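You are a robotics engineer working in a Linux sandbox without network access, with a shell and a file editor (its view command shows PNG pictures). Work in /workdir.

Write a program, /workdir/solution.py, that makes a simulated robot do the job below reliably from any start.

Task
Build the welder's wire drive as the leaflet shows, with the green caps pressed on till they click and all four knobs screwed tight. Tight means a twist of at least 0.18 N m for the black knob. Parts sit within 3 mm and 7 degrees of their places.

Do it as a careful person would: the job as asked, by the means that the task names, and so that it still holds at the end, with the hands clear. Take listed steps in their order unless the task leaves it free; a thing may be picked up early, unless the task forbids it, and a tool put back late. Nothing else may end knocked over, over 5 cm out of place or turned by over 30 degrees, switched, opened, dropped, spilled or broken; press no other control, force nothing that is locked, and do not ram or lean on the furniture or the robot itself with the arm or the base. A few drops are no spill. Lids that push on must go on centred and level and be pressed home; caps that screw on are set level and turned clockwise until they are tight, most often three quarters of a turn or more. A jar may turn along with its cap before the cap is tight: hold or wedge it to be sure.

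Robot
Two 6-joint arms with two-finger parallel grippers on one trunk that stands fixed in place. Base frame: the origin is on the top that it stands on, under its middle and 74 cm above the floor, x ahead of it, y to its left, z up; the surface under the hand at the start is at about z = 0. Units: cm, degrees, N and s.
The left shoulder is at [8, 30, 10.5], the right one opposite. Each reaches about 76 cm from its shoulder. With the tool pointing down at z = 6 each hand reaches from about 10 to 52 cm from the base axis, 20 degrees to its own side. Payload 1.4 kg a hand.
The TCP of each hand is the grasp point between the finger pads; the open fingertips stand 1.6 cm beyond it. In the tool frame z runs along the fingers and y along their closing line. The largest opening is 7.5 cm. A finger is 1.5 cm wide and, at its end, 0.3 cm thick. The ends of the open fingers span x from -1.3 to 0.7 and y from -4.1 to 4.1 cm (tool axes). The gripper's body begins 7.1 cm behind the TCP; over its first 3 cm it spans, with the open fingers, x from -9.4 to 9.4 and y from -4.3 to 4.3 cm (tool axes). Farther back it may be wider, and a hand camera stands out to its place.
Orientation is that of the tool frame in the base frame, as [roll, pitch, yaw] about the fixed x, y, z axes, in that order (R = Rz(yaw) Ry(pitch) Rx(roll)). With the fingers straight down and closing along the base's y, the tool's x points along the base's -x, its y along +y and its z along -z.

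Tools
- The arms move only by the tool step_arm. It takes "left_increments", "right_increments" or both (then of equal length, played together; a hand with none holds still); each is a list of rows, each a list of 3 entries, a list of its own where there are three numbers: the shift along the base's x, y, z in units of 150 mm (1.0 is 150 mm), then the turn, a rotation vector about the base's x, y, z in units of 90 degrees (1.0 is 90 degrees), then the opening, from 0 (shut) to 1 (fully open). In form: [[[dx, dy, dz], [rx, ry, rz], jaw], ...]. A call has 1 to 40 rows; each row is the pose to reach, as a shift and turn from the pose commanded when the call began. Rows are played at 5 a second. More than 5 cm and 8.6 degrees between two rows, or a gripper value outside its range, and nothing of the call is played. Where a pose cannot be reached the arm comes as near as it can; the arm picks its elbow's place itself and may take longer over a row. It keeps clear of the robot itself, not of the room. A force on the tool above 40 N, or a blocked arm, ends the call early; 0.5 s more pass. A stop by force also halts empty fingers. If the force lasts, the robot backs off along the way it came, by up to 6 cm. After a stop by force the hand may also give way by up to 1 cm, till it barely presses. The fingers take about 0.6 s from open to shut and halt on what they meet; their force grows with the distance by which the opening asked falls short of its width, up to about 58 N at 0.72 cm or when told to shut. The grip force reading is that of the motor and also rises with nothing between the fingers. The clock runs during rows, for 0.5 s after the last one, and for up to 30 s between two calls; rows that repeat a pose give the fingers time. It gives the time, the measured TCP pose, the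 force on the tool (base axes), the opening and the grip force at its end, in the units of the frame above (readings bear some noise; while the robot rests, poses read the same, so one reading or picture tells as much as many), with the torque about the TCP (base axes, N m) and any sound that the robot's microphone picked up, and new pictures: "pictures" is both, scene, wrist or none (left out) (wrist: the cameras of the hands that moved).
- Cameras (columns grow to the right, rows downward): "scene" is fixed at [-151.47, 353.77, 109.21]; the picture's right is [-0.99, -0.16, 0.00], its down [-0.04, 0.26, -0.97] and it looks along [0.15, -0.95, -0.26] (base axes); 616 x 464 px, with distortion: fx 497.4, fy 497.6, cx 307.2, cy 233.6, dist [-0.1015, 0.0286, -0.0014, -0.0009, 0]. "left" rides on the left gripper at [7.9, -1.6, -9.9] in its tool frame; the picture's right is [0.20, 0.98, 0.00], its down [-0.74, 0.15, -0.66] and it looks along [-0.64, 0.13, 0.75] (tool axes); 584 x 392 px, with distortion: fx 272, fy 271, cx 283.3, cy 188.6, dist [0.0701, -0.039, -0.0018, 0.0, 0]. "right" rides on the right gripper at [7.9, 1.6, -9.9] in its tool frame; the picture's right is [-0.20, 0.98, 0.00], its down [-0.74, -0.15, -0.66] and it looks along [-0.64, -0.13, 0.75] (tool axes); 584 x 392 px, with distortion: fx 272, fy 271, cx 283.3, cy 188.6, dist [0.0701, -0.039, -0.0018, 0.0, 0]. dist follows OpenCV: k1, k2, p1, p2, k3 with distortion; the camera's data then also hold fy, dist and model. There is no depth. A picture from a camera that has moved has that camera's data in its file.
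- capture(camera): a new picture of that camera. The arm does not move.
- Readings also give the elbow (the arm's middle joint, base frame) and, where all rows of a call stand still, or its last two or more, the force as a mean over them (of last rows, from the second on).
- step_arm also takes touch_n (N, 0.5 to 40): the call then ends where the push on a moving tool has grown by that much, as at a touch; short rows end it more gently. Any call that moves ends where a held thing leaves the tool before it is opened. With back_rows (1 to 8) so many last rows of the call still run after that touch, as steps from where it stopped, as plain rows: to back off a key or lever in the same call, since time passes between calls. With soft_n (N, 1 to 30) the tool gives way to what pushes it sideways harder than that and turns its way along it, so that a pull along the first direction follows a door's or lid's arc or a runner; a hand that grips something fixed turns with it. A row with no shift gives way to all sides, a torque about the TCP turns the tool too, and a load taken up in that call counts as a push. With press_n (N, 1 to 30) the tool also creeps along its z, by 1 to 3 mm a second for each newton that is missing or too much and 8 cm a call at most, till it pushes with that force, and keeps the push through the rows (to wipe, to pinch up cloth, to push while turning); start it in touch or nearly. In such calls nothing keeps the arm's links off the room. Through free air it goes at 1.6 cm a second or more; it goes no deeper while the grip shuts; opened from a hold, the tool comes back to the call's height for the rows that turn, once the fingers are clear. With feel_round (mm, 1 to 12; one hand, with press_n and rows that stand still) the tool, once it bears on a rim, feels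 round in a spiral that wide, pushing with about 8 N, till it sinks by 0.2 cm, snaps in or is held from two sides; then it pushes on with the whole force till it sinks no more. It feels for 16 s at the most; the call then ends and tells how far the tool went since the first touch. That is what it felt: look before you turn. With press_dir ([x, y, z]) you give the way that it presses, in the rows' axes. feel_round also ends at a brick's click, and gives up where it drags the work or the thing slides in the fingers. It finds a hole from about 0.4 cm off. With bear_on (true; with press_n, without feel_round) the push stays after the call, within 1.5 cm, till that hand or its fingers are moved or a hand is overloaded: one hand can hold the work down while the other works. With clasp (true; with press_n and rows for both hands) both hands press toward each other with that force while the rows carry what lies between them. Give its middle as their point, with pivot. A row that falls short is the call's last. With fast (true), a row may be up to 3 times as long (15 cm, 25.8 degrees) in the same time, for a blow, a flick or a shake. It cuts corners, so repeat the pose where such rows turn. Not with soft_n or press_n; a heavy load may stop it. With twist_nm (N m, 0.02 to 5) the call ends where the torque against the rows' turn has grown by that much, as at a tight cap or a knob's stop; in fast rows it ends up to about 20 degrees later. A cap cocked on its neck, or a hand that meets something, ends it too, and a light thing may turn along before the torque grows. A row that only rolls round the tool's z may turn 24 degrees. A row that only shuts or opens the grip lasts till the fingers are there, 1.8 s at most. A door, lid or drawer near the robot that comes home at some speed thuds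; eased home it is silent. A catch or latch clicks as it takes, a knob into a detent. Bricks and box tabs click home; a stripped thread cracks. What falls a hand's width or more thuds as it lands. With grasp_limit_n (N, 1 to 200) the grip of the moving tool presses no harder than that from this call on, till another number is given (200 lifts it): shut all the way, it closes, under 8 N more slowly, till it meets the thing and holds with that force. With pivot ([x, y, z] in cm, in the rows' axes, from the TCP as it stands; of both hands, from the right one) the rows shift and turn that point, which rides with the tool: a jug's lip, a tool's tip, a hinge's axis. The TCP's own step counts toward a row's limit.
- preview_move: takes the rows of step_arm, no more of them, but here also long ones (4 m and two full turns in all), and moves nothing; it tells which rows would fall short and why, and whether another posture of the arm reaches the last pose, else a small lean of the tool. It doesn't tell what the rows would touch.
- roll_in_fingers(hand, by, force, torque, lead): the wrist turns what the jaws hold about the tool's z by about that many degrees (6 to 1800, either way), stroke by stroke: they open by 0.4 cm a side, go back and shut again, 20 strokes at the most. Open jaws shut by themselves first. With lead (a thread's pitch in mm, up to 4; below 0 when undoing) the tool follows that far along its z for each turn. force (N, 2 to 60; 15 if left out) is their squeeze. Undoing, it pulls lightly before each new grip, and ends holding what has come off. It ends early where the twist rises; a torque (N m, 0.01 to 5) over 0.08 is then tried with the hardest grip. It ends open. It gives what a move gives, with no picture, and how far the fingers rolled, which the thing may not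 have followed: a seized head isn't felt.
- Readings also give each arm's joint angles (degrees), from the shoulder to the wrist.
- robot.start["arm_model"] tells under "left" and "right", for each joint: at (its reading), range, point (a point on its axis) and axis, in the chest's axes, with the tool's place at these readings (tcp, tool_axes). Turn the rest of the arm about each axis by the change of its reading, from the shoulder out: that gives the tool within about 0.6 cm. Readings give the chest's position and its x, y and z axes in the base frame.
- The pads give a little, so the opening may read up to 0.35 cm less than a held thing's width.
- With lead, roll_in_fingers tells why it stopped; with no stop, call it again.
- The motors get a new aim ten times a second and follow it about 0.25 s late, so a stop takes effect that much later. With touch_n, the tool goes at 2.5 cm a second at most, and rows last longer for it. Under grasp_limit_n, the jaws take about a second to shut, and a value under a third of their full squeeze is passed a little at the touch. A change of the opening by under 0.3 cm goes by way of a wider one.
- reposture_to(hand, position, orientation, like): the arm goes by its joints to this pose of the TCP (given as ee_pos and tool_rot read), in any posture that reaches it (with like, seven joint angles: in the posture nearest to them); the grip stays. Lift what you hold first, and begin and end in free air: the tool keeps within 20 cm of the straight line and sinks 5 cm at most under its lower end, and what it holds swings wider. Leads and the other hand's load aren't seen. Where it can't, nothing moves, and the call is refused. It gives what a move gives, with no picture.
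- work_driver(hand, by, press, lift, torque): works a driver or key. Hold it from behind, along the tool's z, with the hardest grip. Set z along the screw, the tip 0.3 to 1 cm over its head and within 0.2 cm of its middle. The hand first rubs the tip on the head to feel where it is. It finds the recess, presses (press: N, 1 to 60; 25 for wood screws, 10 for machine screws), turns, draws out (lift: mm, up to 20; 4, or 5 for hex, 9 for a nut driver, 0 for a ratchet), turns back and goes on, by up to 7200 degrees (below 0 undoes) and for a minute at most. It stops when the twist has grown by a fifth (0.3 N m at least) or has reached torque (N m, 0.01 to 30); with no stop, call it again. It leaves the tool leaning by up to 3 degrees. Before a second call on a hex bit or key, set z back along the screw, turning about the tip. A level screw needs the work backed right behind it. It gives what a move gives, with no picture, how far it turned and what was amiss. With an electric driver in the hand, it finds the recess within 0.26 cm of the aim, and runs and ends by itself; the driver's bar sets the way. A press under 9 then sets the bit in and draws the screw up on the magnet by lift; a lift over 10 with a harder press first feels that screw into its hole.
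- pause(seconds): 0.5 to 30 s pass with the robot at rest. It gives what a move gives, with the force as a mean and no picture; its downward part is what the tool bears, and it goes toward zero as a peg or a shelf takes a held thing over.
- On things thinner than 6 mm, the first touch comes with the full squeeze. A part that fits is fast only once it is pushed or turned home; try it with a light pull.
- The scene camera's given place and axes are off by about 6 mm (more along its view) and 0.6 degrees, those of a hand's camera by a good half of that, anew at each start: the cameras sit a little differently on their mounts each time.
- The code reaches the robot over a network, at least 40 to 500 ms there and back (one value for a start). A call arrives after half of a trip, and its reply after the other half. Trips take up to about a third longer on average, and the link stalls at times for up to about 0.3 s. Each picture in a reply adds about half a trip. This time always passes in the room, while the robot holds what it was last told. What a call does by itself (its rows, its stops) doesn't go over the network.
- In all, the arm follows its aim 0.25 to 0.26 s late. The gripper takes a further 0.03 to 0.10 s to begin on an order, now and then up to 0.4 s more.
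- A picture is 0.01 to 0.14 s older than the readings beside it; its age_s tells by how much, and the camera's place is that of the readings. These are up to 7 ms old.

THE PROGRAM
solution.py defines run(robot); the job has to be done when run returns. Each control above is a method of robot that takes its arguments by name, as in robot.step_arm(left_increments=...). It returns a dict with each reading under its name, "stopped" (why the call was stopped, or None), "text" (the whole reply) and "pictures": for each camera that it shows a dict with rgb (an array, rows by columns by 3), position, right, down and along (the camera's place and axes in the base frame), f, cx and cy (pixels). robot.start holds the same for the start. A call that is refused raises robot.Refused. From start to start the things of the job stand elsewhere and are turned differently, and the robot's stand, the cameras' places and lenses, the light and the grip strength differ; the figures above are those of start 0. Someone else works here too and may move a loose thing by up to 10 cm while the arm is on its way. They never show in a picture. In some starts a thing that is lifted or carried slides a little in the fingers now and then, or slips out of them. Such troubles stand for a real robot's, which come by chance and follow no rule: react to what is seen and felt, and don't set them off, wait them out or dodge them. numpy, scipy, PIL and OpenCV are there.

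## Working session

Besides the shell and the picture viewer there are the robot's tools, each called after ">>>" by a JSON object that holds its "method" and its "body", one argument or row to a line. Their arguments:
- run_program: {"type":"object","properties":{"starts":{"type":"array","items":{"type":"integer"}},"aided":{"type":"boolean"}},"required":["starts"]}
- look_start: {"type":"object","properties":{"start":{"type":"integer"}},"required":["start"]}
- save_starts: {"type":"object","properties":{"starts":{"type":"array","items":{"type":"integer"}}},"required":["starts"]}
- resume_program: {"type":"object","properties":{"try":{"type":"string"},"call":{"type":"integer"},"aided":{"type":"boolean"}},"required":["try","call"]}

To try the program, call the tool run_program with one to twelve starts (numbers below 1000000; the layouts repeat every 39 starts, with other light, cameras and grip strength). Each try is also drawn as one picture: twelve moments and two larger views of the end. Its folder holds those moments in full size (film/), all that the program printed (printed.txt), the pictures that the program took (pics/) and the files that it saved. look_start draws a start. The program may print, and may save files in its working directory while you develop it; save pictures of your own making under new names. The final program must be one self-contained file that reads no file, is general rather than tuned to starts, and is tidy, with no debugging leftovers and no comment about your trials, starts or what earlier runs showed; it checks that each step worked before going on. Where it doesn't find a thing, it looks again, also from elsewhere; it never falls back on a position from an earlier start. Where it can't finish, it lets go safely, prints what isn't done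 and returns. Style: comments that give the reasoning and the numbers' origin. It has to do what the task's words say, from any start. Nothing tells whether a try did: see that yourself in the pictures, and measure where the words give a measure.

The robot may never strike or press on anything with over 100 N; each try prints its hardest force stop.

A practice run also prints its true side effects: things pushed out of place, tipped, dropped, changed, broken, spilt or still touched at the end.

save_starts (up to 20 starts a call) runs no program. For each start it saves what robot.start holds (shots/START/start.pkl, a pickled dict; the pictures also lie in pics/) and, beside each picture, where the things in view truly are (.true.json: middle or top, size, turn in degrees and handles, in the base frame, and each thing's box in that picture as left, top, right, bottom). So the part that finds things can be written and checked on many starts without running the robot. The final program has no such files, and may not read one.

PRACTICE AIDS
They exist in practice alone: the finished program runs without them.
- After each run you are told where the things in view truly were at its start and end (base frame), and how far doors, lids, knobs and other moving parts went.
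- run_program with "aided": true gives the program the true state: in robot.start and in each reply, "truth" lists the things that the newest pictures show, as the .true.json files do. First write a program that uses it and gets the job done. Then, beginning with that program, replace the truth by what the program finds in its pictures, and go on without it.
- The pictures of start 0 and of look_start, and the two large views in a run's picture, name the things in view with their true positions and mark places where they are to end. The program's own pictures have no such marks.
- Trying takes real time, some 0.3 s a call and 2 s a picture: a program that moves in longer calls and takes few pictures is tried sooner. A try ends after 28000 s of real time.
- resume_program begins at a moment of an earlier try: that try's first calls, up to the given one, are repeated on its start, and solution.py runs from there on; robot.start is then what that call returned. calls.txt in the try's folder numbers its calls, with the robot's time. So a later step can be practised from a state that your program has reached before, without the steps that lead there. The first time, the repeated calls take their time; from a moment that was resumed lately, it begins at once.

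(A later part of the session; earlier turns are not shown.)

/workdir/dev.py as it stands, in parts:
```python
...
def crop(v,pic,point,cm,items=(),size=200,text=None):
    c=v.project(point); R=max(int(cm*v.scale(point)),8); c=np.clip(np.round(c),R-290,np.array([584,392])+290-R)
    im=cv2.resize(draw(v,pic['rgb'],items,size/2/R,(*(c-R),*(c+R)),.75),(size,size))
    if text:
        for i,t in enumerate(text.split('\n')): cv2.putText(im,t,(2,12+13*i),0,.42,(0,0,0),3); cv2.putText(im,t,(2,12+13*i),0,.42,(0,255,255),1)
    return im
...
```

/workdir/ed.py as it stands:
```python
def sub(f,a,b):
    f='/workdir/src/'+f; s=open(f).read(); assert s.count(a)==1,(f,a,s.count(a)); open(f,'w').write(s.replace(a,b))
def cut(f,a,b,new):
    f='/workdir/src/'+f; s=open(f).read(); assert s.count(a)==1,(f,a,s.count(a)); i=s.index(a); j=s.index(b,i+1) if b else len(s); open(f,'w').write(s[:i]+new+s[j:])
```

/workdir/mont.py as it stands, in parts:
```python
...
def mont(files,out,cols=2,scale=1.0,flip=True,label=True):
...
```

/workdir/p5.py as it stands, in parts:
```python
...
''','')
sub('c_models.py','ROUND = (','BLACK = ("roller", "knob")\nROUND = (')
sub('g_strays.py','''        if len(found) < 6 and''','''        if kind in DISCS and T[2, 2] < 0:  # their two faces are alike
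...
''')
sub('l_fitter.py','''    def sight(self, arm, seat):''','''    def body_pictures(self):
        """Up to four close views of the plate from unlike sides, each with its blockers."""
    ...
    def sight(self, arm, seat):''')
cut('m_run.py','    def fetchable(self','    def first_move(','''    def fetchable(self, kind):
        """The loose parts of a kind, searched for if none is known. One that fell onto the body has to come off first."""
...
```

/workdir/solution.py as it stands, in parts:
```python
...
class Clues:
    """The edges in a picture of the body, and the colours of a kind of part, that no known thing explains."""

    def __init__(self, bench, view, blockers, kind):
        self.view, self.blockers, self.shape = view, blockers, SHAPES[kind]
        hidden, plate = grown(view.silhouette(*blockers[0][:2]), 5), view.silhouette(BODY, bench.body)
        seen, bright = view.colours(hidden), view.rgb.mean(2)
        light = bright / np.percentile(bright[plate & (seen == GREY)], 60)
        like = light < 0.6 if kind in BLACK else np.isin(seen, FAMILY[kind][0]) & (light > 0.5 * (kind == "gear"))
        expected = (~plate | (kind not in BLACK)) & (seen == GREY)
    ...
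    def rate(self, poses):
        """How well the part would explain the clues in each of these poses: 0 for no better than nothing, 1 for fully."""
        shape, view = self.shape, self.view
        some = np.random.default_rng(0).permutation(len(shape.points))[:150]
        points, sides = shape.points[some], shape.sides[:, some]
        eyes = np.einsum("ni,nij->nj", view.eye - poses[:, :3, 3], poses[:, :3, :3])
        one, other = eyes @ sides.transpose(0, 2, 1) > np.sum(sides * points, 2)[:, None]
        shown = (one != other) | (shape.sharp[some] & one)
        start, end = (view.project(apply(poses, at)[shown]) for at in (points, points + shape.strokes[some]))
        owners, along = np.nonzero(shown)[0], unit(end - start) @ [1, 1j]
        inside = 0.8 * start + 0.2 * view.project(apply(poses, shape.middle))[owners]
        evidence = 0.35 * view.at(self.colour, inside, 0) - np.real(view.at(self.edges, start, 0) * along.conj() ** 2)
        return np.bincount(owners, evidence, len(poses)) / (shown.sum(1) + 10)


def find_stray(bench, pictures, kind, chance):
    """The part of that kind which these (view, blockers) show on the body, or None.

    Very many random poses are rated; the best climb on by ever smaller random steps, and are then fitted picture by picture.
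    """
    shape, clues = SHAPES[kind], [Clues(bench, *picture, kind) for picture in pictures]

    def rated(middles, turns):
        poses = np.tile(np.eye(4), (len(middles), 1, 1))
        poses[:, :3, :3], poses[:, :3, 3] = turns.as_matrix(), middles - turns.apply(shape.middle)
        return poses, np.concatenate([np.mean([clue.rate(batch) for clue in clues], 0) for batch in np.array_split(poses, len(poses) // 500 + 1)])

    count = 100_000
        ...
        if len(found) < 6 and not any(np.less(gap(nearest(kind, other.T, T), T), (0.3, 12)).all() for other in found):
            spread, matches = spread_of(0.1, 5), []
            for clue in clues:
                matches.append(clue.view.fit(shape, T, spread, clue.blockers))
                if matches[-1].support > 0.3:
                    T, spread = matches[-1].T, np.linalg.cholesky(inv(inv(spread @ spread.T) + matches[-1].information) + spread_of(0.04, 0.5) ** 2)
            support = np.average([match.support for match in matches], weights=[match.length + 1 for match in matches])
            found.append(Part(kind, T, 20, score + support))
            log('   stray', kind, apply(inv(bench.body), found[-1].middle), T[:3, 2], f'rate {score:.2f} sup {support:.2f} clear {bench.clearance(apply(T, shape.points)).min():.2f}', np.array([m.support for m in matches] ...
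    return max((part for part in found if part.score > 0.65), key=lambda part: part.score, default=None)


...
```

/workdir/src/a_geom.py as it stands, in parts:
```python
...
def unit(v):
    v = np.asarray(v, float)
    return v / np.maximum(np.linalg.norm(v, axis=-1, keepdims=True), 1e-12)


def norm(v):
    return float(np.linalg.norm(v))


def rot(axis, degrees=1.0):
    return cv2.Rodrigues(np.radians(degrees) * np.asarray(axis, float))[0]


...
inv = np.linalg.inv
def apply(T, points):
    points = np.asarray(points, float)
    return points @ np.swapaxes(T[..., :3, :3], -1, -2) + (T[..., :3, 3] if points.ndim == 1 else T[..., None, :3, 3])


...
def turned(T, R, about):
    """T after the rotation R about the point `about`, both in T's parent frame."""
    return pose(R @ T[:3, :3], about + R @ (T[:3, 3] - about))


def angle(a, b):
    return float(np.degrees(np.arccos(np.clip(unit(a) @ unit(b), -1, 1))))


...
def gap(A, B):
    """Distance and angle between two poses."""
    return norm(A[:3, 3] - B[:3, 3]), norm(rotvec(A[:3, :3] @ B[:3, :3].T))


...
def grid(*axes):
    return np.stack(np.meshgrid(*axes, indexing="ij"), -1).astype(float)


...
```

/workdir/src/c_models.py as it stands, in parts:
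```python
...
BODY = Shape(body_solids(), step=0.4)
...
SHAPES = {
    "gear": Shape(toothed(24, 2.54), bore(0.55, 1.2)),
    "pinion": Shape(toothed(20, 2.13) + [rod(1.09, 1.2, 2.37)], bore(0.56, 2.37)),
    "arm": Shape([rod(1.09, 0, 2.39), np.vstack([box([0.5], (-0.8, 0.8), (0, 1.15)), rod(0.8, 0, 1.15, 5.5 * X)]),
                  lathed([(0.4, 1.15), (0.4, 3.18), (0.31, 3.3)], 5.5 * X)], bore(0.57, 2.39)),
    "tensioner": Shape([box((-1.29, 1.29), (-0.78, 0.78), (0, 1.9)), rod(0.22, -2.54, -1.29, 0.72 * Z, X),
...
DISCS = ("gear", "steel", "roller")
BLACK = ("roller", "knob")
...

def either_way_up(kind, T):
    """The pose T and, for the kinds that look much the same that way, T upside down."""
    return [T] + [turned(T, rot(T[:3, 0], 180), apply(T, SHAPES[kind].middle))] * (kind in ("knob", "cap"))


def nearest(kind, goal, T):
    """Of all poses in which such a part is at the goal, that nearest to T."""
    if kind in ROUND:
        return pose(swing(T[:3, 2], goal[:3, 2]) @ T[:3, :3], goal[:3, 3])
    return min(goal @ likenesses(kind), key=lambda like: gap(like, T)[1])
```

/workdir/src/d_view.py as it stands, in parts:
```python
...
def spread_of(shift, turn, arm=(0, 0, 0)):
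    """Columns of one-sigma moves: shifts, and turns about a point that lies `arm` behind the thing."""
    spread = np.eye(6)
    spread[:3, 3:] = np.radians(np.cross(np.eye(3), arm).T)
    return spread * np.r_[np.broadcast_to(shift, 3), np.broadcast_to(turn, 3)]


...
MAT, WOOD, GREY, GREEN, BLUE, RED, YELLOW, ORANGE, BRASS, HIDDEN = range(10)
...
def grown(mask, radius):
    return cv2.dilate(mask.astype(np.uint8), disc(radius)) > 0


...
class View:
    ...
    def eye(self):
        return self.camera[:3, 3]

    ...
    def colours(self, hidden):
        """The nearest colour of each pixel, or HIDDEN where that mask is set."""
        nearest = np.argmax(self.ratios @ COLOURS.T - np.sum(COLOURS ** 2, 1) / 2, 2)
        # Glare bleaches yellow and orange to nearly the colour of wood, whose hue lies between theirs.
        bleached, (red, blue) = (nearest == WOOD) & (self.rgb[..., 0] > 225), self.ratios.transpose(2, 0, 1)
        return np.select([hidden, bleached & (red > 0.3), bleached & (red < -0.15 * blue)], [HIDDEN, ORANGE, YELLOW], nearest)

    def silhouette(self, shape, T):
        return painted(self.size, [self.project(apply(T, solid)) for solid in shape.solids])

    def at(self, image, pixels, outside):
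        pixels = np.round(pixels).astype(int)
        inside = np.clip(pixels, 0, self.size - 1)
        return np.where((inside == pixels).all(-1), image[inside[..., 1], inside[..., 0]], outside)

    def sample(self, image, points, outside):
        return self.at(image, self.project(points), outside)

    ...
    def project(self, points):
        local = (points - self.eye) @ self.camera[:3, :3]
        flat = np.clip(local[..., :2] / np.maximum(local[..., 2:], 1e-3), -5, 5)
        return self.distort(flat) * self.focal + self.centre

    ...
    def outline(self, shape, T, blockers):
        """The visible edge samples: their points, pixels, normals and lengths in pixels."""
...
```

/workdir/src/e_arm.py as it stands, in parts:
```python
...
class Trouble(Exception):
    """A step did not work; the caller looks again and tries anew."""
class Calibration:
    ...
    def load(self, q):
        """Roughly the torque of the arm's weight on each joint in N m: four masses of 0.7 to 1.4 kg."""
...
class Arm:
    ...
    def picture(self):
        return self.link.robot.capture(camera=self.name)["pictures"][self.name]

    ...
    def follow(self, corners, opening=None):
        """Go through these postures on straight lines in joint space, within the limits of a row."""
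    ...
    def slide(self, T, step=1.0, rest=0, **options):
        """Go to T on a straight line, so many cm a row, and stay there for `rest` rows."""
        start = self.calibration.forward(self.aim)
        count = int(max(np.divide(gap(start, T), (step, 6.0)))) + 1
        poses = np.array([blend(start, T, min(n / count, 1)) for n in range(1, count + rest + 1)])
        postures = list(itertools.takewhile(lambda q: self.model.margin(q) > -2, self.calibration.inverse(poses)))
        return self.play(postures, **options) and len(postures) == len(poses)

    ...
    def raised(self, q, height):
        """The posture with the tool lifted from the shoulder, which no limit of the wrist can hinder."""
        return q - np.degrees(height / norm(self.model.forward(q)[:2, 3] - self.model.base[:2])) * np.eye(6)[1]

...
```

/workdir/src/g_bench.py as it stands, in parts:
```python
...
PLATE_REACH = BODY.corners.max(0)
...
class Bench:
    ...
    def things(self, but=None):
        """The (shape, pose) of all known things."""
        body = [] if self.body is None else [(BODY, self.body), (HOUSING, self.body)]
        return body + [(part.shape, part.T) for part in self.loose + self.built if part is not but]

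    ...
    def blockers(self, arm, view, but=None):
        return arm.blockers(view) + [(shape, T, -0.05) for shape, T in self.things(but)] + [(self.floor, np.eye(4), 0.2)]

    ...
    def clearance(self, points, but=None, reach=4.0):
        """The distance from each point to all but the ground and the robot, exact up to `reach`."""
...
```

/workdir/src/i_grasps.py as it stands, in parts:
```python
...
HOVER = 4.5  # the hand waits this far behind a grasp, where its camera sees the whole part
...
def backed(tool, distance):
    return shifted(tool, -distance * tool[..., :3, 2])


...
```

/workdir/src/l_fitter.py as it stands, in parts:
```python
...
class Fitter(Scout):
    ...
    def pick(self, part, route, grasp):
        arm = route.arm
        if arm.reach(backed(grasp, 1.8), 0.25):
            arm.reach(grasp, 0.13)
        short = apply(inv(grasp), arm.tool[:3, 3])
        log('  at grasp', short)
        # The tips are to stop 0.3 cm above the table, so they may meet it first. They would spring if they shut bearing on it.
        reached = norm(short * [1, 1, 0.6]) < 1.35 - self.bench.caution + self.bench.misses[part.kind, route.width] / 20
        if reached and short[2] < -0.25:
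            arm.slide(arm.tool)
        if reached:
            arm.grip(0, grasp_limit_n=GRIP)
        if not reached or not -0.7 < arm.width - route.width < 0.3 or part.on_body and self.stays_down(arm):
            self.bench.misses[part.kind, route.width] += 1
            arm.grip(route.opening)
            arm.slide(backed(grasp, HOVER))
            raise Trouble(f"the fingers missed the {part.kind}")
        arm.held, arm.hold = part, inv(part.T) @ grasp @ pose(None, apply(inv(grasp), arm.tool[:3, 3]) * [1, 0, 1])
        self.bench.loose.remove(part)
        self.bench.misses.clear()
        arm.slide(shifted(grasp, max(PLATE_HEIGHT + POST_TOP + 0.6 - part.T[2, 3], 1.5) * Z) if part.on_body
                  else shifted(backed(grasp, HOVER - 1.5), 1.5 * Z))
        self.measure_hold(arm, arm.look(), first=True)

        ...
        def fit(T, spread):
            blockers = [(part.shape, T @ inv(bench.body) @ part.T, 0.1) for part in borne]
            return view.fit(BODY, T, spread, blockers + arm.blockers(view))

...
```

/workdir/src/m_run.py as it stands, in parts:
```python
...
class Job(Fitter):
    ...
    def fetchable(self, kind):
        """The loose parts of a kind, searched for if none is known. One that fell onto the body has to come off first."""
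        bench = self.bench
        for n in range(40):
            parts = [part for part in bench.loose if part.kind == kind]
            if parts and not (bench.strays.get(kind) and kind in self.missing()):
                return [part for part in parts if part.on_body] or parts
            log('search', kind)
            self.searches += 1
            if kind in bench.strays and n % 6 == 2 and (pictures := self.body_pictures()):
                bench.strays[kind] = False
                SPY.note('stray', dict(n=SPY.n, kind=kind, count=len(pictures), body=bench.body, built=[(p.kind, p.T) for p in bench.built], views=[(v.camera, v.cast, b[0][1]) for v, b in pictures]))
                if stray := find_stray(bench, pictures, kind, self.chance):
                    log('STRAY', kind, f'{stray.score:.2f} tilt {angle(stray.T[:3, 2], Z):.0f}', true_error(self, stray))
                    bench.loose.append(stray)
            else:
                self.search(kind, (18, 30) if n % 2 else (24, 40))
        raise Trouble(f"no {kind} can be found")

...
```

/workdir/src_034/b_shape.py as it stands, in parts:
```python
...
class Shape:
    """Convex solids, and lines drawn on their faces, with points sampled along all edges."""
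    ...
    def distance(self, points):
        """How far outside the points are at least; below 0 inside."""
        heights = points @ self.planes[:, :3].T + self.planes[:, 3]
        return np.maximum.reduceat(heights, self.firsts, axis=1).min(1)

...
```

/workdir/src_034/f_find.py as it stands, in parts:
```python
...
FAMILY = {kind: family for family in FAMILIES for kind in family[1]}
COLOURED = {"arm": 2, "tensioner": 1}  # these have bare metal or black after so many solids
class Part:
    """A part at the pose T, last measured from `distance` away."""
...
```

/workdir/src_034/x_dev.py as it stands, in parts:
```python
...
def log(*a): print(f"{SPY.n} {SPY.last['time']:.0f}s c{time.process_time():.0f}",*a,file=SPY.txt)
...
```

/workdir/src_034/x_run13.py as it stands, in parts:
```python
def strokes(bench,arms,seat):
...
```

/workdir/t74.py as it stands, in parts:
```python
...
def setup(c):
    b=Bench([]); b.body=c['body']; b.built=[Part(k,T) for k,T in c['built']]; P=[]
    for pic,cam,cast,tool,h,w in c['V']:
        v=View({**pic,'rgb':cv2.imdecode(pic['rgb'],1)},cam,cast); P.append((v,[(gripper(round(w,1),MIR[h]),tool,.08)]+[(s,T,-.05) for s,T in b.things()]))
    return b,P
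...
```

View /workdir/pics/m.png

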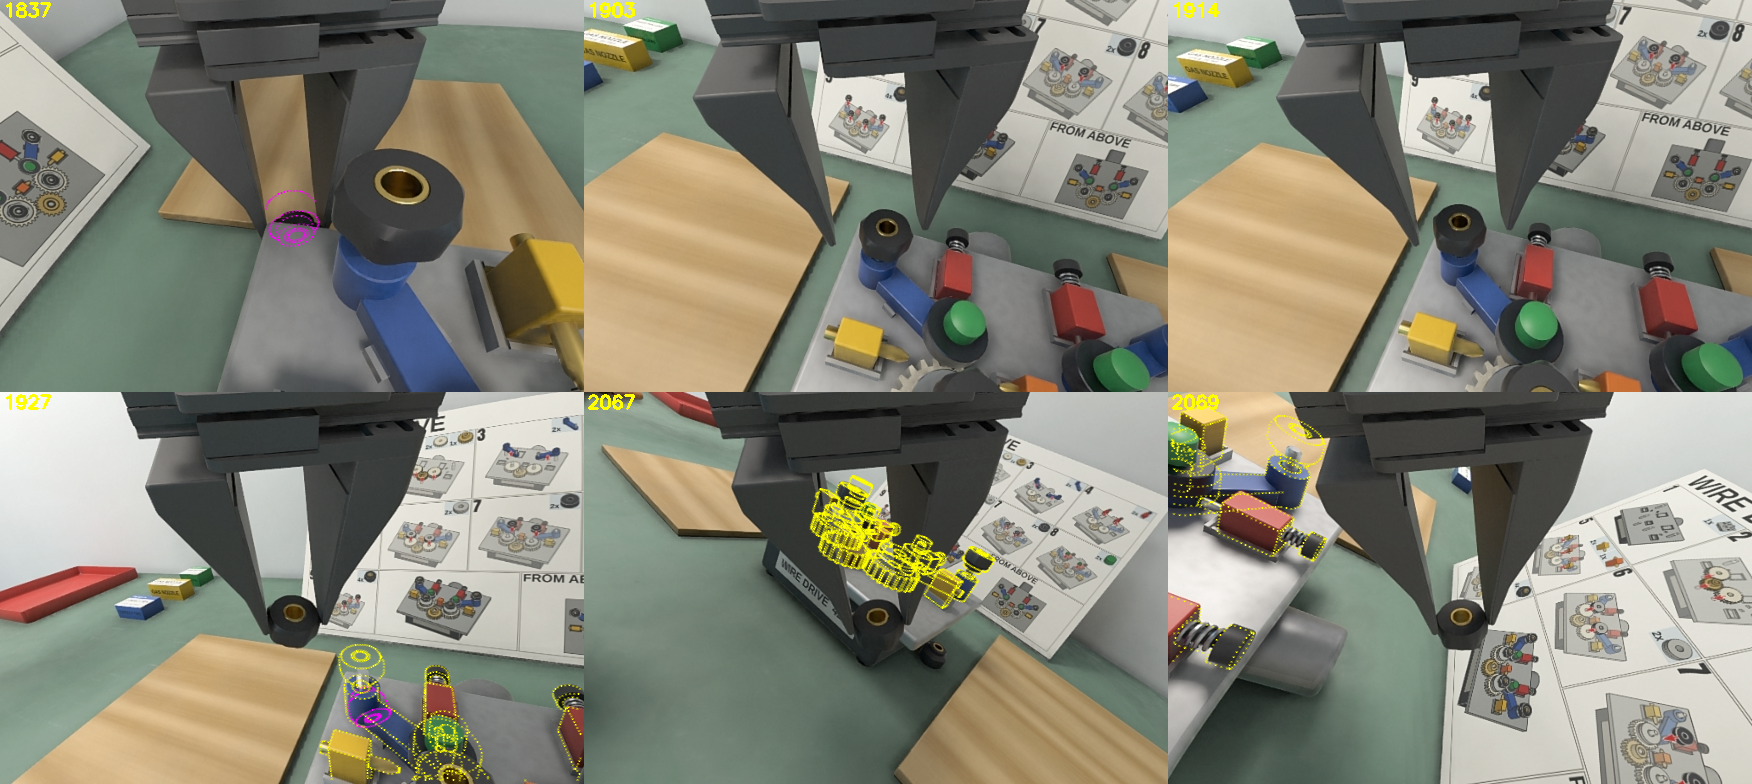

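```bash
cd /workdir && cat > src/g_strays.py <<'EOF'


# ----------------------------------------------------------------------------
# A part that has fallen onto the body lies anyhow among the others. It takes several pictures to find it.
# ----------------------------------------------------------------------------
@functools.lru_cache(maxsize=None)
def skin(kind):
    """Points spread evenly over a part's faces, their normals, and whether each has the part's own colour."""
    shape = SHAPES[kind]
    points = np.random.default_rng(0).uniform(shape.corners.min(0), shape.corners.max(0), (5000, 3))
    points = points[abs(shape.distance(points) + 0.07) < 0.07][:60]
    normals = unit(np.transpose([shape.distance(points + 0.01 * axis) - shape.distance(points) for axis in (X, Y, Z)]))
    return points, normals, Shape(shape.solids[:COLOURED.get(kind)]).distance(points) < 0


class Clues:
    """The edges in a picture of the body, and the colours of a kind of part, that no known thing explains."""

    def __init__(self, bench, view, blockers, kind):
        self.view, self.blockers, self.kind = view, blockers, kind
        hidden, plate = grown(view.silhouette(*blockers[0][:2]), 5), view.silhouette(BODY, bench.body)
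        seen, bright, warm = view.colours(hidden), view.rgb.mean(2), cv2.GaussianBlur(view.ratios @ [1, -1], (0, 0), 1)
        like, bare = np.isin(seen, FAMILY[kind][0]), plate & (seen == GREY)
        if kind in BLACK:
            like = bright < 0.6 * np.percentile(bright[bare], 60) * np.where(like, 1, 0.4)
        if kind == "gear":  # it is 0.11 warmer than the plate
            like &= warm > np.median(warm[bare]) + 0.05
        expected = (~plate | (kind == "steel")) & (seen == GREY)
        for part in sorted(bench.built + bench.loose, key=lambda part: -norm(part.middle - view.eye)):
            alike = part.kind in FAMILY[kind][1] and (part.kind in BLACK) == (kind in BLACK)
            expected[grown(view.silhouette(part.shape, part.T), 2 * alike)] = alike
        self.colour = np.select([hidden, ~like, ~expected], [0, -0.5, 1])
        # An edge is a complex number with twice its normal's angle, so that clutter of all directions cancels out.
        tensor = np.sum((view.slopes[0] + 1j * view.slopes[1]) ** 2, 2) + 1e-9
        clear = np.maximum(abs(tensor) ** 0.5 - view.grain, 0)
        known = np.zeros_like(hidden)
        for shape, T in bench.things():
            known[tuple(view.outline(shape, T, blockers)[1].round().astype(int).T[::-1])] = True
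        self.edges = tensor / abs(tensor) * clear / (clear + 3 + view.grain + 0.1 * bright) * ~(hidden | grown(known, 2))

    def by_colour(self, poses):
        """How much of the part, in each of these poses, would lie on unexplained colour."""
        points, normals, coloured = skin(self.kind)
        sight = unit(np.einsum("ni,nij->nj", self.view.eye - poses[:, :3, 3], poses[:, :3, :3]))
        areas = 4 * np.maximum(sight @ normals[coloured].T, 0)
        return np.mean(areas * self.view.sample(self.colour, apply(poses, points[coloured]), 0), 1)

    def by_edges(self, poses):
        """How much of its outline would lie on unexplained edges."""
        shape, view = SHAPES[self.kind], self.view
        some = np.random.default_rng(0).permutation(len(shape.points))[:200]
        points, sides = shape.points[some], shape.sides[:, some]
        eyes = np.einsum("ni,nij->nj", view.eye - poses[:, :3, 3], poses[:, :3, :3])
        one, other = eyes @ sides.transpose(0, 2, 1) > np.sum(sides * points, 2)[:, None]
        shown = (one != other) | (shape.sharp[some] & one)
        start, end = (view.project(apply(poses, at)[shown]) for at in (points, points + shape.strokes[some]))
        evidence = -np.real(view.at(self.edges, start, 0) * (unit(end - start) @ [1, -1j]) ** 2)
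        return np.bincount(np.nonzero(shown)[0], evidence, len(poses)) / (shown.sum(1) + 10)


def find_stray(bench, pictures, kind, chance):
    """The part of that kind which these (view, blockers) show on the body, or None.

    Very many random poses are rated; the best climb on by ever smaller random steps, and are then fitted picture by picture.
    """
    shape, clues, cell = SHAPES[kind], [Clues(bench, *picture, kind) for picture in pictures], 0.25
    space = grid(*(np.arange(low, high + 2, cell) for low, high in zip(PLATE_REACH * [-1, -1, 0] - 0.5, PLATE_REACH)))
    room = np.array([bench.clearance(apply(bench.body, layer), reach=1) for layer in space])

    def rated(middles, turns, edges):
        poses = np.tile(np.eye(4), (len(middles), 1, 1))
        poses[:, :3, :3], poses[:, :3, 3] = turns.as_matrix(), middles - turns.apply(shape.middle)
        scores = []
        for batch in np.array_split(poses, len(poses) // 300 + 1):
            cells = (apply(inv(bench.body) @ batch, skin(kind)[0]) - space[0, 0, 0]) / cell
            gaps = ndimage.map_coordinates(room, cells.T, order=1, cval=1)
            # It has to lie on something, and in nothing.
            scores.append(np.mean([0.3 * clue.by_colour(batch) + (edges and clue.by_edges(batch)) for clue in clues], 0)
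                          + 3 * np.minimum(gaps + 0.05, 0).mean(0) - 0.2 * np.maximum(gaps.min(0) - 0.5, 0))
        return poses, np.concatenate(scores)

    middles = apply(bench.body, space[(room > 0.4) & (room < shape.radius)])
    if kind != "steel":  # which alone has the plate's colour
        odds = np.exp(5 * np.mean([clue.view.sample(cv2.blur(clue.colour, (19, 19)), middles, 0) for clue in clues], 0))
        middles = chance.choice(middles, 25000, p=odds / odds.sum())
    turns, count = Rotation.random(len(middles), chance), len(middles)
    for keep, step in zip(np.geomspace(700, 50, 22).astype(int), np.geomspace(0.5, 0.05, 22)):
        poses, scores = rated(middles, turns, kind == "steel" or step < 0.3)
        tried = scores.reshape(count, -1)
        best = (np.arange(count) * tried.shape[1] + tried.argmax(1))[np.argsort(-tried.max(1))[:keep]]
        # Each pose has 16 heirs: itself, some that are shifted, and some that are turned, a few by any angle about an axis.
        shifts, swings = chance.normal(0, step, (2, keep, 16, 3)) * chance.uniform(0, 1.5, (2, keep, 16, 1))
        swings[:, 1:4] = np.eye(3) * chance.uniform(-3, 3, (keep, 3, 1)) * shape.radius
        shifts[:, 0], swings[:, 0], count = 0, 0, keep
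        middles = middles[best.repeat(16)] + shifts.reshape(-1, 3)
        turns = turns[best.repeat(16)] * Rotation.from_rotvec(swings.reshape(-1, 3) * 1.5 / shape.radius)
    found = []
    for T, score in zip(poses[best], scores[best]):
        if kind in DISCS and T[2, 2] < 0:  # their two faces are alike
            T = turned(T, rot(T[:3, 0], 180), apply(T, shape.middle))
        if len(found) < 8 and not any(np.less(gap(nearest(kind, other.T, T), T), (0.3, 12)).all() for other in found):
            spread, matches = spread_of(0.15, 7), []
            for clue in clues * 2:
                matches.append(clue.view.fit(shape, T, spread, clue.blockers))
                if matches[-1].support > 0.3:
                    T, spread = matches[-1].T, np.linalg.cholesky(inv(inv(spread @ spread.T) + matches[-1].information) + spread_of(0.04, 1) ** 2)
            support = np.average([match.support for match in matches], weights=[match.length + 1 for match in matches])
            found.append(Part(kind, T, 20, score + support))
            log('   stray', kind, apply(inv(bench.body), found[-1].middle), T[:3, 2], f'rate {score:.2f} sup {support:.2f}')
            found[-1].dbg = score, support
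    return max((part for part in found if part.score > 0.0), key=lambda part: part.score, default=None)
EOF
cat > t75.py <<'EOF'
from t74 import *
sel=[c for c in C if not (c['run'][-1]=='2' and c['n']>1910) and not (c['kind']=='roller' and c['run'][-1]=='1' and c['n'] not in (1265,1422,1510,1745)) and not (c['run'][-1]=='3' and c['n']>790)]
if len(sys.argv)>2: sel=[c for c in sel if c['kind'] in sys.argv[2:] or str(c['n']) in sys.argv[2:]]
for c in sel[int(sys.argv[1])::2]:
    b,P=setup(c); t=time.time(); p=find_stray(b,P,c['kind'],np.random.default_rng(1)); e='-'
    if c['true']:
        d=norm(p.middle-c['true']['m']); a=angle(p.T[:3,2],Z); da=min(abs(a-c['true']['tilt']),abs(180-a-c['true']['tilt']) if c['kind'] in DISCS else 999); e='ok' if d<.25 and da<9 else f'BAD {d:.1f} {da:.0f}'
    print(c['run'][-1],c['n'],c['kind'],np.array(p.dbg),e,f'{time.time()-t:.0f}s',end=' | ',flush=True)
EOF
(python t75.py 0 > o0.txt 2>&1 & python t75.py 1 > o1.txt 2>&1; wait); cat o0.txt o1.txt
```

```text
1 114 gear [0.48 0.56] ok 16s | 1 290 gear [0.5  0.55] ok 16s | 1 374 arm [0.25 0.56] ok 10s | 1 446 arm [0.47 0.58] ok 12s | 1 487 arm [0.43 0.57] ok 12s | 1 701 tensioner [0.41 0.45] BAD 0.1 153 11s | 1 928 yellow [0.36 0.64] ok 13s | 1 1108 steel [0.3  0.61] ok 29s | 1 1265 roller [0.18 0.28] - 13s | 1 1510 roller [0.2  0.27] - 13s | 2 71 pinion [0.28 0.57] ok 14s | 2 286 gear [0.61 0.66] BAD 9.8 5 15s | 2 342 gear [0.67 0.65] ok 13s | 2 410 arm [0.43 0.31] BAD 1.5 100 11s | 2 496 arm [0.41 0.41] BAD 2.1 105 12s | 2 636 tensioner [0.45 0.6 ] ok 12s | 2 672 tensioner [0.49 0.57] ok 12s | 2 821 yellow [0.04 0.47] - 12s | 2 1323 steel [0.34 0.61] ok 25s | 2 1470 roller [0.47 0.6 ] ok 11s | 2 1604 cap [0.4  0.57] ok 10s | 2 1723 knob [0.17 0.27] - 10s | 2 1901 knob [0.15 0.24] -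 12s | 3 166 gear [0.61 0.56] ok 14s | 3 240 gear [0.38 0.5 ] ok 14s | 3 341 arm [0.39 0.37] BAD 0.9 167 9s | 3 484 tensioner [0.4  0.41] ok 9s | 3 651 tensioner [0.38 0.44] BAD 6.4 2 10s | 3 699 tensioner [0.44 0.35] BAD 0.6 1 12s | 3 745 tensioner [0.42 0.4 ] BAD 6.4 1 10s | 3 787 tensioner [0.48 0.4 ] BAD 6.3 2 11s | 1 264 gear [0.51 0.55] ok 17s | 1 318 gear [0.52 0.62] ok 16s | 1 405 arm [0.36 0.6 ] BAD 16.2 106 11s | 1 468 arm [0.55 0.6 ] ok 12s | 1 574 tensioner [0.46 0.42] ok 12s | 1 723 tensioner [0.36 0.47] BAD 0.1 156 12s | 1 1021 orange [0.56 0.54] ok 13s | 1 1153 steel [0.27 0.57] ok 28s | 1 1422 roller [0.25 0.26] - 11s | 1 1745 roller [0.14 0.26] - 13s | 2 166 gear [0.62 0.67] ok 14s | 2 324 gear [0.68 0.66] ok 13s | 2 360 gear [0.67 0.65] ok 13s | 2 435 arm [0.59 0.62] ok 11s | 2 514 arm [0.44 0.32] BAD 1.6 97 12s | 2 654 tensioner [0.36 0.55] ok 12s | 2 757 yellow [0.41 0.56] BAD 0.9 1 13s | 2 1083 steel [0.39 0.6 ] BAD 9.1 28 28s | 2 1384 roller [0.48 0.58] ok 12s | 2 1550 cap [0.44 0.7 ] ok 10s | 2 1681 knob [0.45 0.56] ok 12s | 2 1787 knob [0.21 0.25] - 10s | 3 73 pinion [0.3  0.51] ok 12s | 3 218 gear [0.34 0.49] ok 15s | 3 263 gear [0.42 0.53] ok 12s | 3 409 arm [0.47 0.32] BAD 1.2 5 9s | 3 629 tensioner [0.36 0.4 ] BAD 0.8 2 10s | 3 676 tensioner [0.42 0.33] BAD 0.3 67 9s | 3 722 tensioner [0.49 0.42] BAD 6.4 2 13s | 3 769 tensioner [0.34 0.39] BAD 6.4 1 11s | 
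```

```bash
cd /workdir && cat > p6.py <<'EOF'
from ed import *
cut('g_strays.py','def find_stray(',None,'''class StraySearch:
    """Very many random poses are rated; the best climb on by ever smaller random steps, and are then fitted exactly."""

    CELL = 0.25

    def __init__(self, bench, pictures, kind, chance):
        self.body, self.kind, self.shape, self.chance = bench.body, kind, SHAPES[kind], chance
        self.clues = [Clues(bench, *picture, kind) for picture in pictures]
        self.space = grid(*(np.arange(low, high + 2, self.CELL) for low, high in zip(PLATE_REACH * [-1, -1, 0] - 0.5, PLATE_REACH)))
        self.room = np.array([bench.clearance(apply(bench.body, layer), reach=1) for layer in self.space])
        points, _, coloured = skin(kind)
        self.centre = points[coloured].mean(0)

    def poses(self, centres, turns):
        poses = np.tile(np.eye(4), (len(centres), 1, 1))
        poses[:, :3, :3], poses[:, :3, 3] = turns.as_matrix(), centres - turns.apply(self.centre)
        return poses

    def rate(self, poses, edges):
        """A pose has to explain the clues, and the part has to lie on something and in nothing."""
        cells = (apply(inv(self.body) @ poses, skin(self.kind)[0]) - self.space[0, 0, 0]) / self.CELL
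        gaps = ndimage.map_coordinates(self.room, cells.T, order=1, cval=1)
        return (np.mean([0.3 * clue.by_colour(poses) + (clue.by_edges(poses) if edges else 0) for clue in self.clues], 0)
                + 3 * np.minimum(gaps + 0.05, 0).mean(0) - 0.2 * np.maximum(gaps.min(0) - 0.5, 0))

    def climb(self, centres, turns, counts, steps):
        """Each round keeps fewer poses and tries 11 steps from each. Gives the last ones with their ratings, the best first."""
        heirs = 1
        for count, step in zip(np.geomspace(*counts, 20).astype(int), np.geomspace(*steps, 20)):
            batches = np.array_split(self.poses(centres, turns), len(centres) // 300 + 1)
            # Colour draws from farther than edges do, but steel has the plate's colour.
            rates = np.concatenate([self.rate(batch, self.kind == "steel" or step < 0.25) for batch in batches])
            best = np.arange(0, len(rates), heirs) + rates.reshape(-1, heirs).argmax(1)
            best, heirs = best[np.argsort(-rates[best])[:count]], 12
            result, best = (centres[best], turns[best], rates[best]), best.repeat(heirs)
            shifts, swings = self.chance.normal(0, step, (2, len(best), 3)) * self.chance.uniform(0, 1.5, (2, len(best), 1))
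            shifts[::heirs] = swings[::heirs] = 0
            centres, turns = centres[best] + shifts, turns[best] * Rotation.from_rotvec(swings * 1.5 / self.shape.radius)
        return result

    def fit(self, T, rating):
        """Fit the part picture by picture, each time with only the doubt that the pictures before have left."""
        if self.kind in DISCS and T[2, 2] < 0:  # their two faces are alike
            T = upside_down(self.kind, T)
        spread, matches = spread_of(0.15, 7), []
        for clue in self.clues * 2:
            matches.append(match := clue.view.fit(self.shape, T, spread, clue.blockers))
            if match.support > 0.3:
                T, spread = match.T, np.linalg.cholesky(inv(inv(spread @ spread.T) + match.information) + spread_of(0.04, 1.5) ** 2)
        support = np.average([match.support for match in matches], weights=[match.length + 1 for match in matches])
        log('   stray', self.kind, apply(inv(self.body) @ T, self.shape.middle), T[:3, 2], f'rate {rating:.2f} sup {support:.2f}')
        return Part(self.kind, T, 20, rating + support)

    def result(self):
        """The stray part, or None. One that is there scores over 0.75, mere clutter under 0.55."""
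        centres = apply(self.body, self.space[(self.room > 0.4) & (self.room < self.shape.radius)])
        if self.kind != "steel":
            odds = np.exp(5 * np.mean([clue.view.sample(cv2.blur(clue.colour, (19, 19)), centres, 0) for clue in self.clues], 0))
            centres = self.chance.choice(centres, 25000, p=odds / odds.sum())
        centres, turns, rates = self.climb(centres, Rotation.random(len(centres), self.chance), (700, 30), (0.5, 0.06))
        if self.kind not in DISCS:  # these look much alike after quarter turns, so all of those get their chance
            quarters = Rotation.create_group("O")[np.arange(240) % 24]
            centres, turns, rates = self.climb(centres[np.arange(240) // 48], turns[np.arange(240) // 48] * quarters, (240, 60), (0.35, 0.03))
        poses, apart = self.poses(centres, turns), []
        for n, T in enumerate(poses):
            if not any(np.less(gap(nearest(self.kind, poses[other], T), T), (0.5, 25)).all() for other in apart):
                apart.append(n)
        best = max((self.fit(poses[n], rates[n]) for n in apart[:10]), key=lambda part: part.score)
        return best if best.score > THRESH else None
''')
sub('c_models.py','''def either_way_up(kind, T):''','''def upside_down(kind, T):
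    return turned(T, rot(T[:3, 0], 180), apply(T, SHAPES[kind].middle))


def either_way_up(kind, T):''')
sub('c_models.py','[T] + [turned(T, rot(T[:3, 0], 180), apply(T, SHAPES[kind].middle))]','[T] + [upside_down(kind, T)]')
sub('m_run.py','find_stray(bench, pictures, kind, self.chance)','StraySearch(bench, pictures, kind, self.chance).result()')
sub('l_fitter.py','''            arm.slide(backed(grasp, HOVER))
            raise Trouble(f"the fingers missed''','''            arm.slide(backed(grasp, HOVER))
            arm.follow([arm.raised(arm.aim, 2.5)])
            raise Trouble(f"the fingers missed''')
EOF
python p6.py; cat > t75.py <<'EOF'
from t74 import *
dev.THRESH=0
sel=[c for c in C if not (c['run'][-1]=='2' and c['n']>1910) and not (c['kind']=='roller' and c['run'][-1]=='1' and c['n'] not in (1265,1422,1510,1745)) and not (c['run'][-1]=='3' and c['n']>700)]
if len(sys.argv)>2: sel=[c for c in sel if c['kind'] in sys.argv[2:] or str(c['n']) in sys.argv[2:]]
ims=[]
for c in sel[int(sys.argv[1])::2]:
    b,P=setup(c); t=time.time(); L=[]; dev.log=lambda *a:L.append(a[-1].split()[1::2]); p=StraySearch(b,P,c['kind'],np.random.default_rng(1)).result(); e='-'; L=np.array(L,float); L=L[np.argsort(-L.sum(1))]
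    if c['true']:
        d=norm(p.middle-c['true']['m']); a=angle(p.T[:3,2],Z); da=min(abs(a-c['true']['tilt']),abs(180-a-c['true']['tilt']) if c['kind'] in DISCS else 999); e='ok' if d<.25 and da<9 else f'BAD {d:.1f} {da:.0f}'
        if L[0,1]<.5 or d<3 and e!='ok': ims+=[crop(v,dict(rgb=v.rgb.astype('uint8')),p.middle,4,[(p.shape,p.T,bl,(0,255,255))],200,str(c['n'])) for v,bl in P]
    print(c['run'][-1],c['n'],c['kind'],L[:2].ravel(),e,f'{time.time()-t:.0f}s',end=' | ',flush=True)
pickle.dump(ims,open(f'o{sys.argv[1]}.pkl','wb'))
EOF
cat > t75.sh <<'EOF'
(python t75.py 0 "$@" > o0.txt 2>&1 & python t75.py 1 "$@" > o1.txt 2>&1; wait); cat o0.txt o1.txt; python -c "
import pickle;from mont import mont
I=sum((pickle.load(open(f'o{i}.pkl','rb')) for i in (0,1)),[]); I and mont(I,'pics/m.png',8,1,False)"
EOF
sh t75.sh arm tensioner yellow knob cap
```

```text
1 374 arm [0.27 0.56 0.15 0.37] ok 12s | 1 446 arm [0.47 0.59 0.25 0.38] ok 13s | 1 487 arm [0.43 0.6  0.27 0.38] ok 9s | 1 701 tensioner [0.45 0.45 0.38 0.42] BAD 0.1 153 11s | 1 928 yellow [0.36 0.64 0.28 0.63] ok 10s | 2 435 arm [0.61 0.62 0.39 0.61] ok 12s | 2 514 arm [0.44 0.32 0.41 0.34] BAD 1.6 98 11s | 2 654 tensioner [0.36 0.55 0.28 0.39] ok 9s | 2 757 yellow [0.41 0.56 0.37 0.56] BAD 0.9 0 12s | 2 1550 cap [0.44 0.69 0.33 0.57] ok 11s | 2 1681 knob [0.46 0.56 0.43 0.42] ok 12s | 2 1787 knob [0.22 0.24 0.22 0.23] - 10s | 3 341 arm [0.37 0.54 0.4  0.32] ok 12s | 3 484 tensioner [0.43 0.41 0.39 0.41] ok 10s | 3 651 tensioner [0.38 0.45 0.4  0.33] BAD 6.4 1 11s | 3 699 tensioner [0.42 0.41 0.4  0.41] ok 8s | 1 405 arm [0.36 0.6  0.38 0.51] BAD 16.2 106 10s | 1 468 arm [0.55 0.61 0.34 0.54] ok 11s | 1 574 tensioner [0.46 0.42 0.41 0.41] ok 10s | 1 723 tensioner [0.36 0.47 0.35 0.43] BAD 0.1 156 10s | 2 410 arm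 [0.33 0.58 0.44 0.3 ] ok 12s | 2 496 arm [0.4  0.46 0.36 0.47] BAD 2.1 105 10s | 2 636 tensioner [0.45 0.6  0.38 0.45] ok 8s | 2 672 tensioner [0.5  0.57 0.43 0.39] ok 11s | 2 821 yellow [0.05 0.42 0.05 0.41] - 11s | 2 1604 cap [0.4  0.57 0.35 0.51] ok 9s | 2 1723 knob [0.13 0.32 0.16 0.27] - 10s | 2 1901 knob [0.14 0.28 0.13 0.29] - 14s | 3 409 arm [0.42 0.56 0.48 0.33] ok 11s | 3 629 tensioner [0.36 0.38 0.31 0.38] BAD 6.3 1 9s | 3 676 tensioner [0.42 0.45 0.41 0.45] BAD 0.7 3 9s | 
```

View /workdir/pics/m.png

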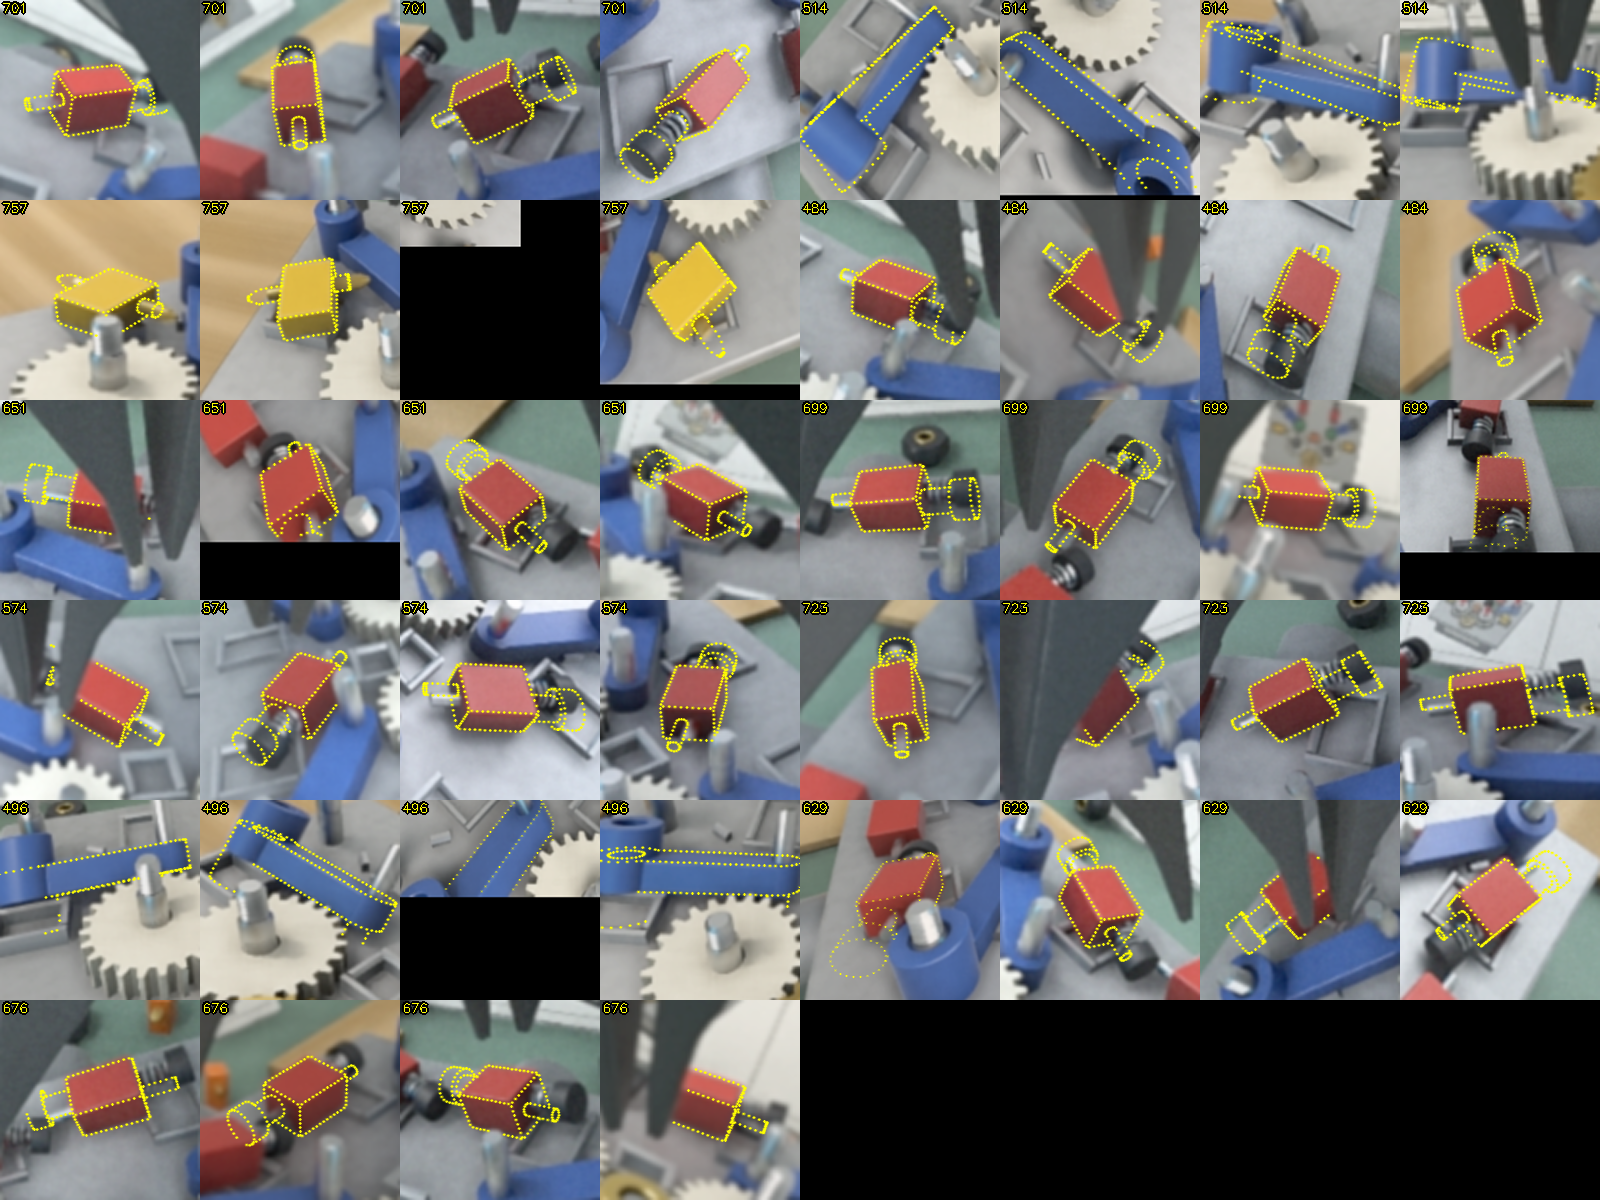

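```bash
cd /workdir && cat > p7.py <<'EOF'
from ed import *
sub('g_strays.py','''        points, _, coloured = skin(kind)
        self.centre = points[coloured].mean(0)
''','''        core = self.shape.solids[int(kind in ("arm", "knob"))]
        self.centre = (core.min(0) + core.max(0)) / 2
''')
sub('g_strays.py','def fit(self, T, rating):','def fit(self, T):')
sub('g_strays.py','''        log('   stray',''','''        rating = self.rate(T[None], True)[0]
        log('   stray',''')
cut('g_strays.py','        centres, turns, rates = self.climb(centres, Rotation',None,'''        centres, turns = self.climb(centres, Rotation.random(len(centres), self.chance), (700, 30), (0.5, 0.06))
        # All but the discs look much alike after quarter turns, so each of those gets its chance: roughly, and then exactly.
        quarters, n = Rotation.create_group("C2" if self.kind in DISCS else "O"), np.arange(240)
        poses = self.poses(*self.climb(centres[n // 24], turns[n // 24] * quarters[n % len(quarters)], (240, 60), (0.35, 0.03)))
        apart = []
        for T in poses:
            if not any(np.less(gap(nearest(self.kind, other, T), T), (0.5, 25)).all() for other in apart):
                apart.append(T)
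        T = max(map(self.fit, apart[:10]), key=lambda part: part.score).T
        best = max((self.fit(T @ turned(np.eye(4), R, self.centre)) for R in quarters.as_matrix()), key=lambda part: part.score)
        return best if best.score > THRESH else None
''')
sub('g_strays.py','(centres[best], turns[best], rates[best])','(centres[best], turns[best])')
sub('g_strays.py','Gives the last ones with their ratings, the best first.','Gives the last ones, the best first.')
EOF
python p7.py; sed -i 's/L\[:2\].ravel()/L[0]/' t75.py; sh t75.sh | sed 's/ [0-9]*s |/|/g'
```

```text
1 114 gear [0.46 0.56] ok| 1 290 gear [0.5  0.56] ok| 1 374 arm [0.25 0.57] ok| 1 446 arm [0.44 0.59] ok| 1 487 arm [0.43 0.59] ok| 1 701 tensioner [0.37 0.56] ok| 1 928 yellow [0.34 0.64] ok| 1 1108 steel [0.25 0.61] ok| 1 1265 roller [0.2  0.24] -| 1 1510 roller [0.2  0.24] -| 2 71 pinion [0.31 0.57] ok| 2 286 gear [0.58 0.66] BAD 9.8 5| 2 342 gear [0.65 0.65] ok| 2 410 arm [0.37 0.58] ok| 2 496 arm [0.36 0.58] ok| 2 636 tensioner [0.42 0.6 ] ok| 2 672 tensioner [0.46 0.57] ok| 2 821 yellow [0.04 0.45] -| 2 1323 steel [0.32 0.61] ok| 2 1470 roller [0.45 0.61] ok| 2 1604 cap [0.4  0.57] ok| 2 1723 knob [0.09 0.32] -| 2 1901 knob [0.09 0.32] -| 3 166 gear [0.62 0.56] ok| 3 240 gear [0.37 0.5 ] ok| 3 341 arm [0.35 0.54] ok| 3 484 tensioner [0.3  0.57] ok| 3 651 tensioner [0.33 0.56] BAD 5.8 2| 3 699 tensioner [0.34 0.53] ok| 1 264 gear [0.51 0.55] ok| 1 318 gear [0.54 0.62] ok| 1 405 arm [0.36 0.6 ] BAD 16.2 106| 1 468 arm [0.52 0.6 ] ok| 1 574 tensioner [0.3  0.56] ok| 1 723 tensioner [0.35 0.57] ok| 1 1021 orange [0.53 0.55] ok| 1 1153 steel [0.25 0.57] ok| 1 1422 roller [0.19 0.27] -| 1 1745 roller [0.16 0.26] -| 2 166 gear [0.62 0.66] ok| 2 324 gear [0.69 0.66] ok| 2 360 gear [0.67 0.65] ok| 2 435 arm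 [0.56 0.62] ok| 2 514 arm [0.37 0.35] ok| 2 654 tensioner [0.34 0.55] ok| 2 757 yellow [0.4  0.56] BAD 0.9 0| 2 1083 steel [0.38 0.6 ] BAD 9.1 28| 2 1384 roller [0.45 0.27] BAD 0.2 57| 2 1550 cap [0.41 0.69] ok| 2 1681 knob [0.41 0.56] ok| 2 1787 knob [0.2  0.27] -| 3 73 pinion [0.3  0.51] ok| 3 218 gear [0.32 0.49] ok| 3 263 gear [0.41 0.53] ok| 3 409 arm [0.42 0.56] ok| 3 629 tensioner [0.26 0.54] ok| 3 676 tensioner [0.39 0.45] BAD 0.7 3| 
```

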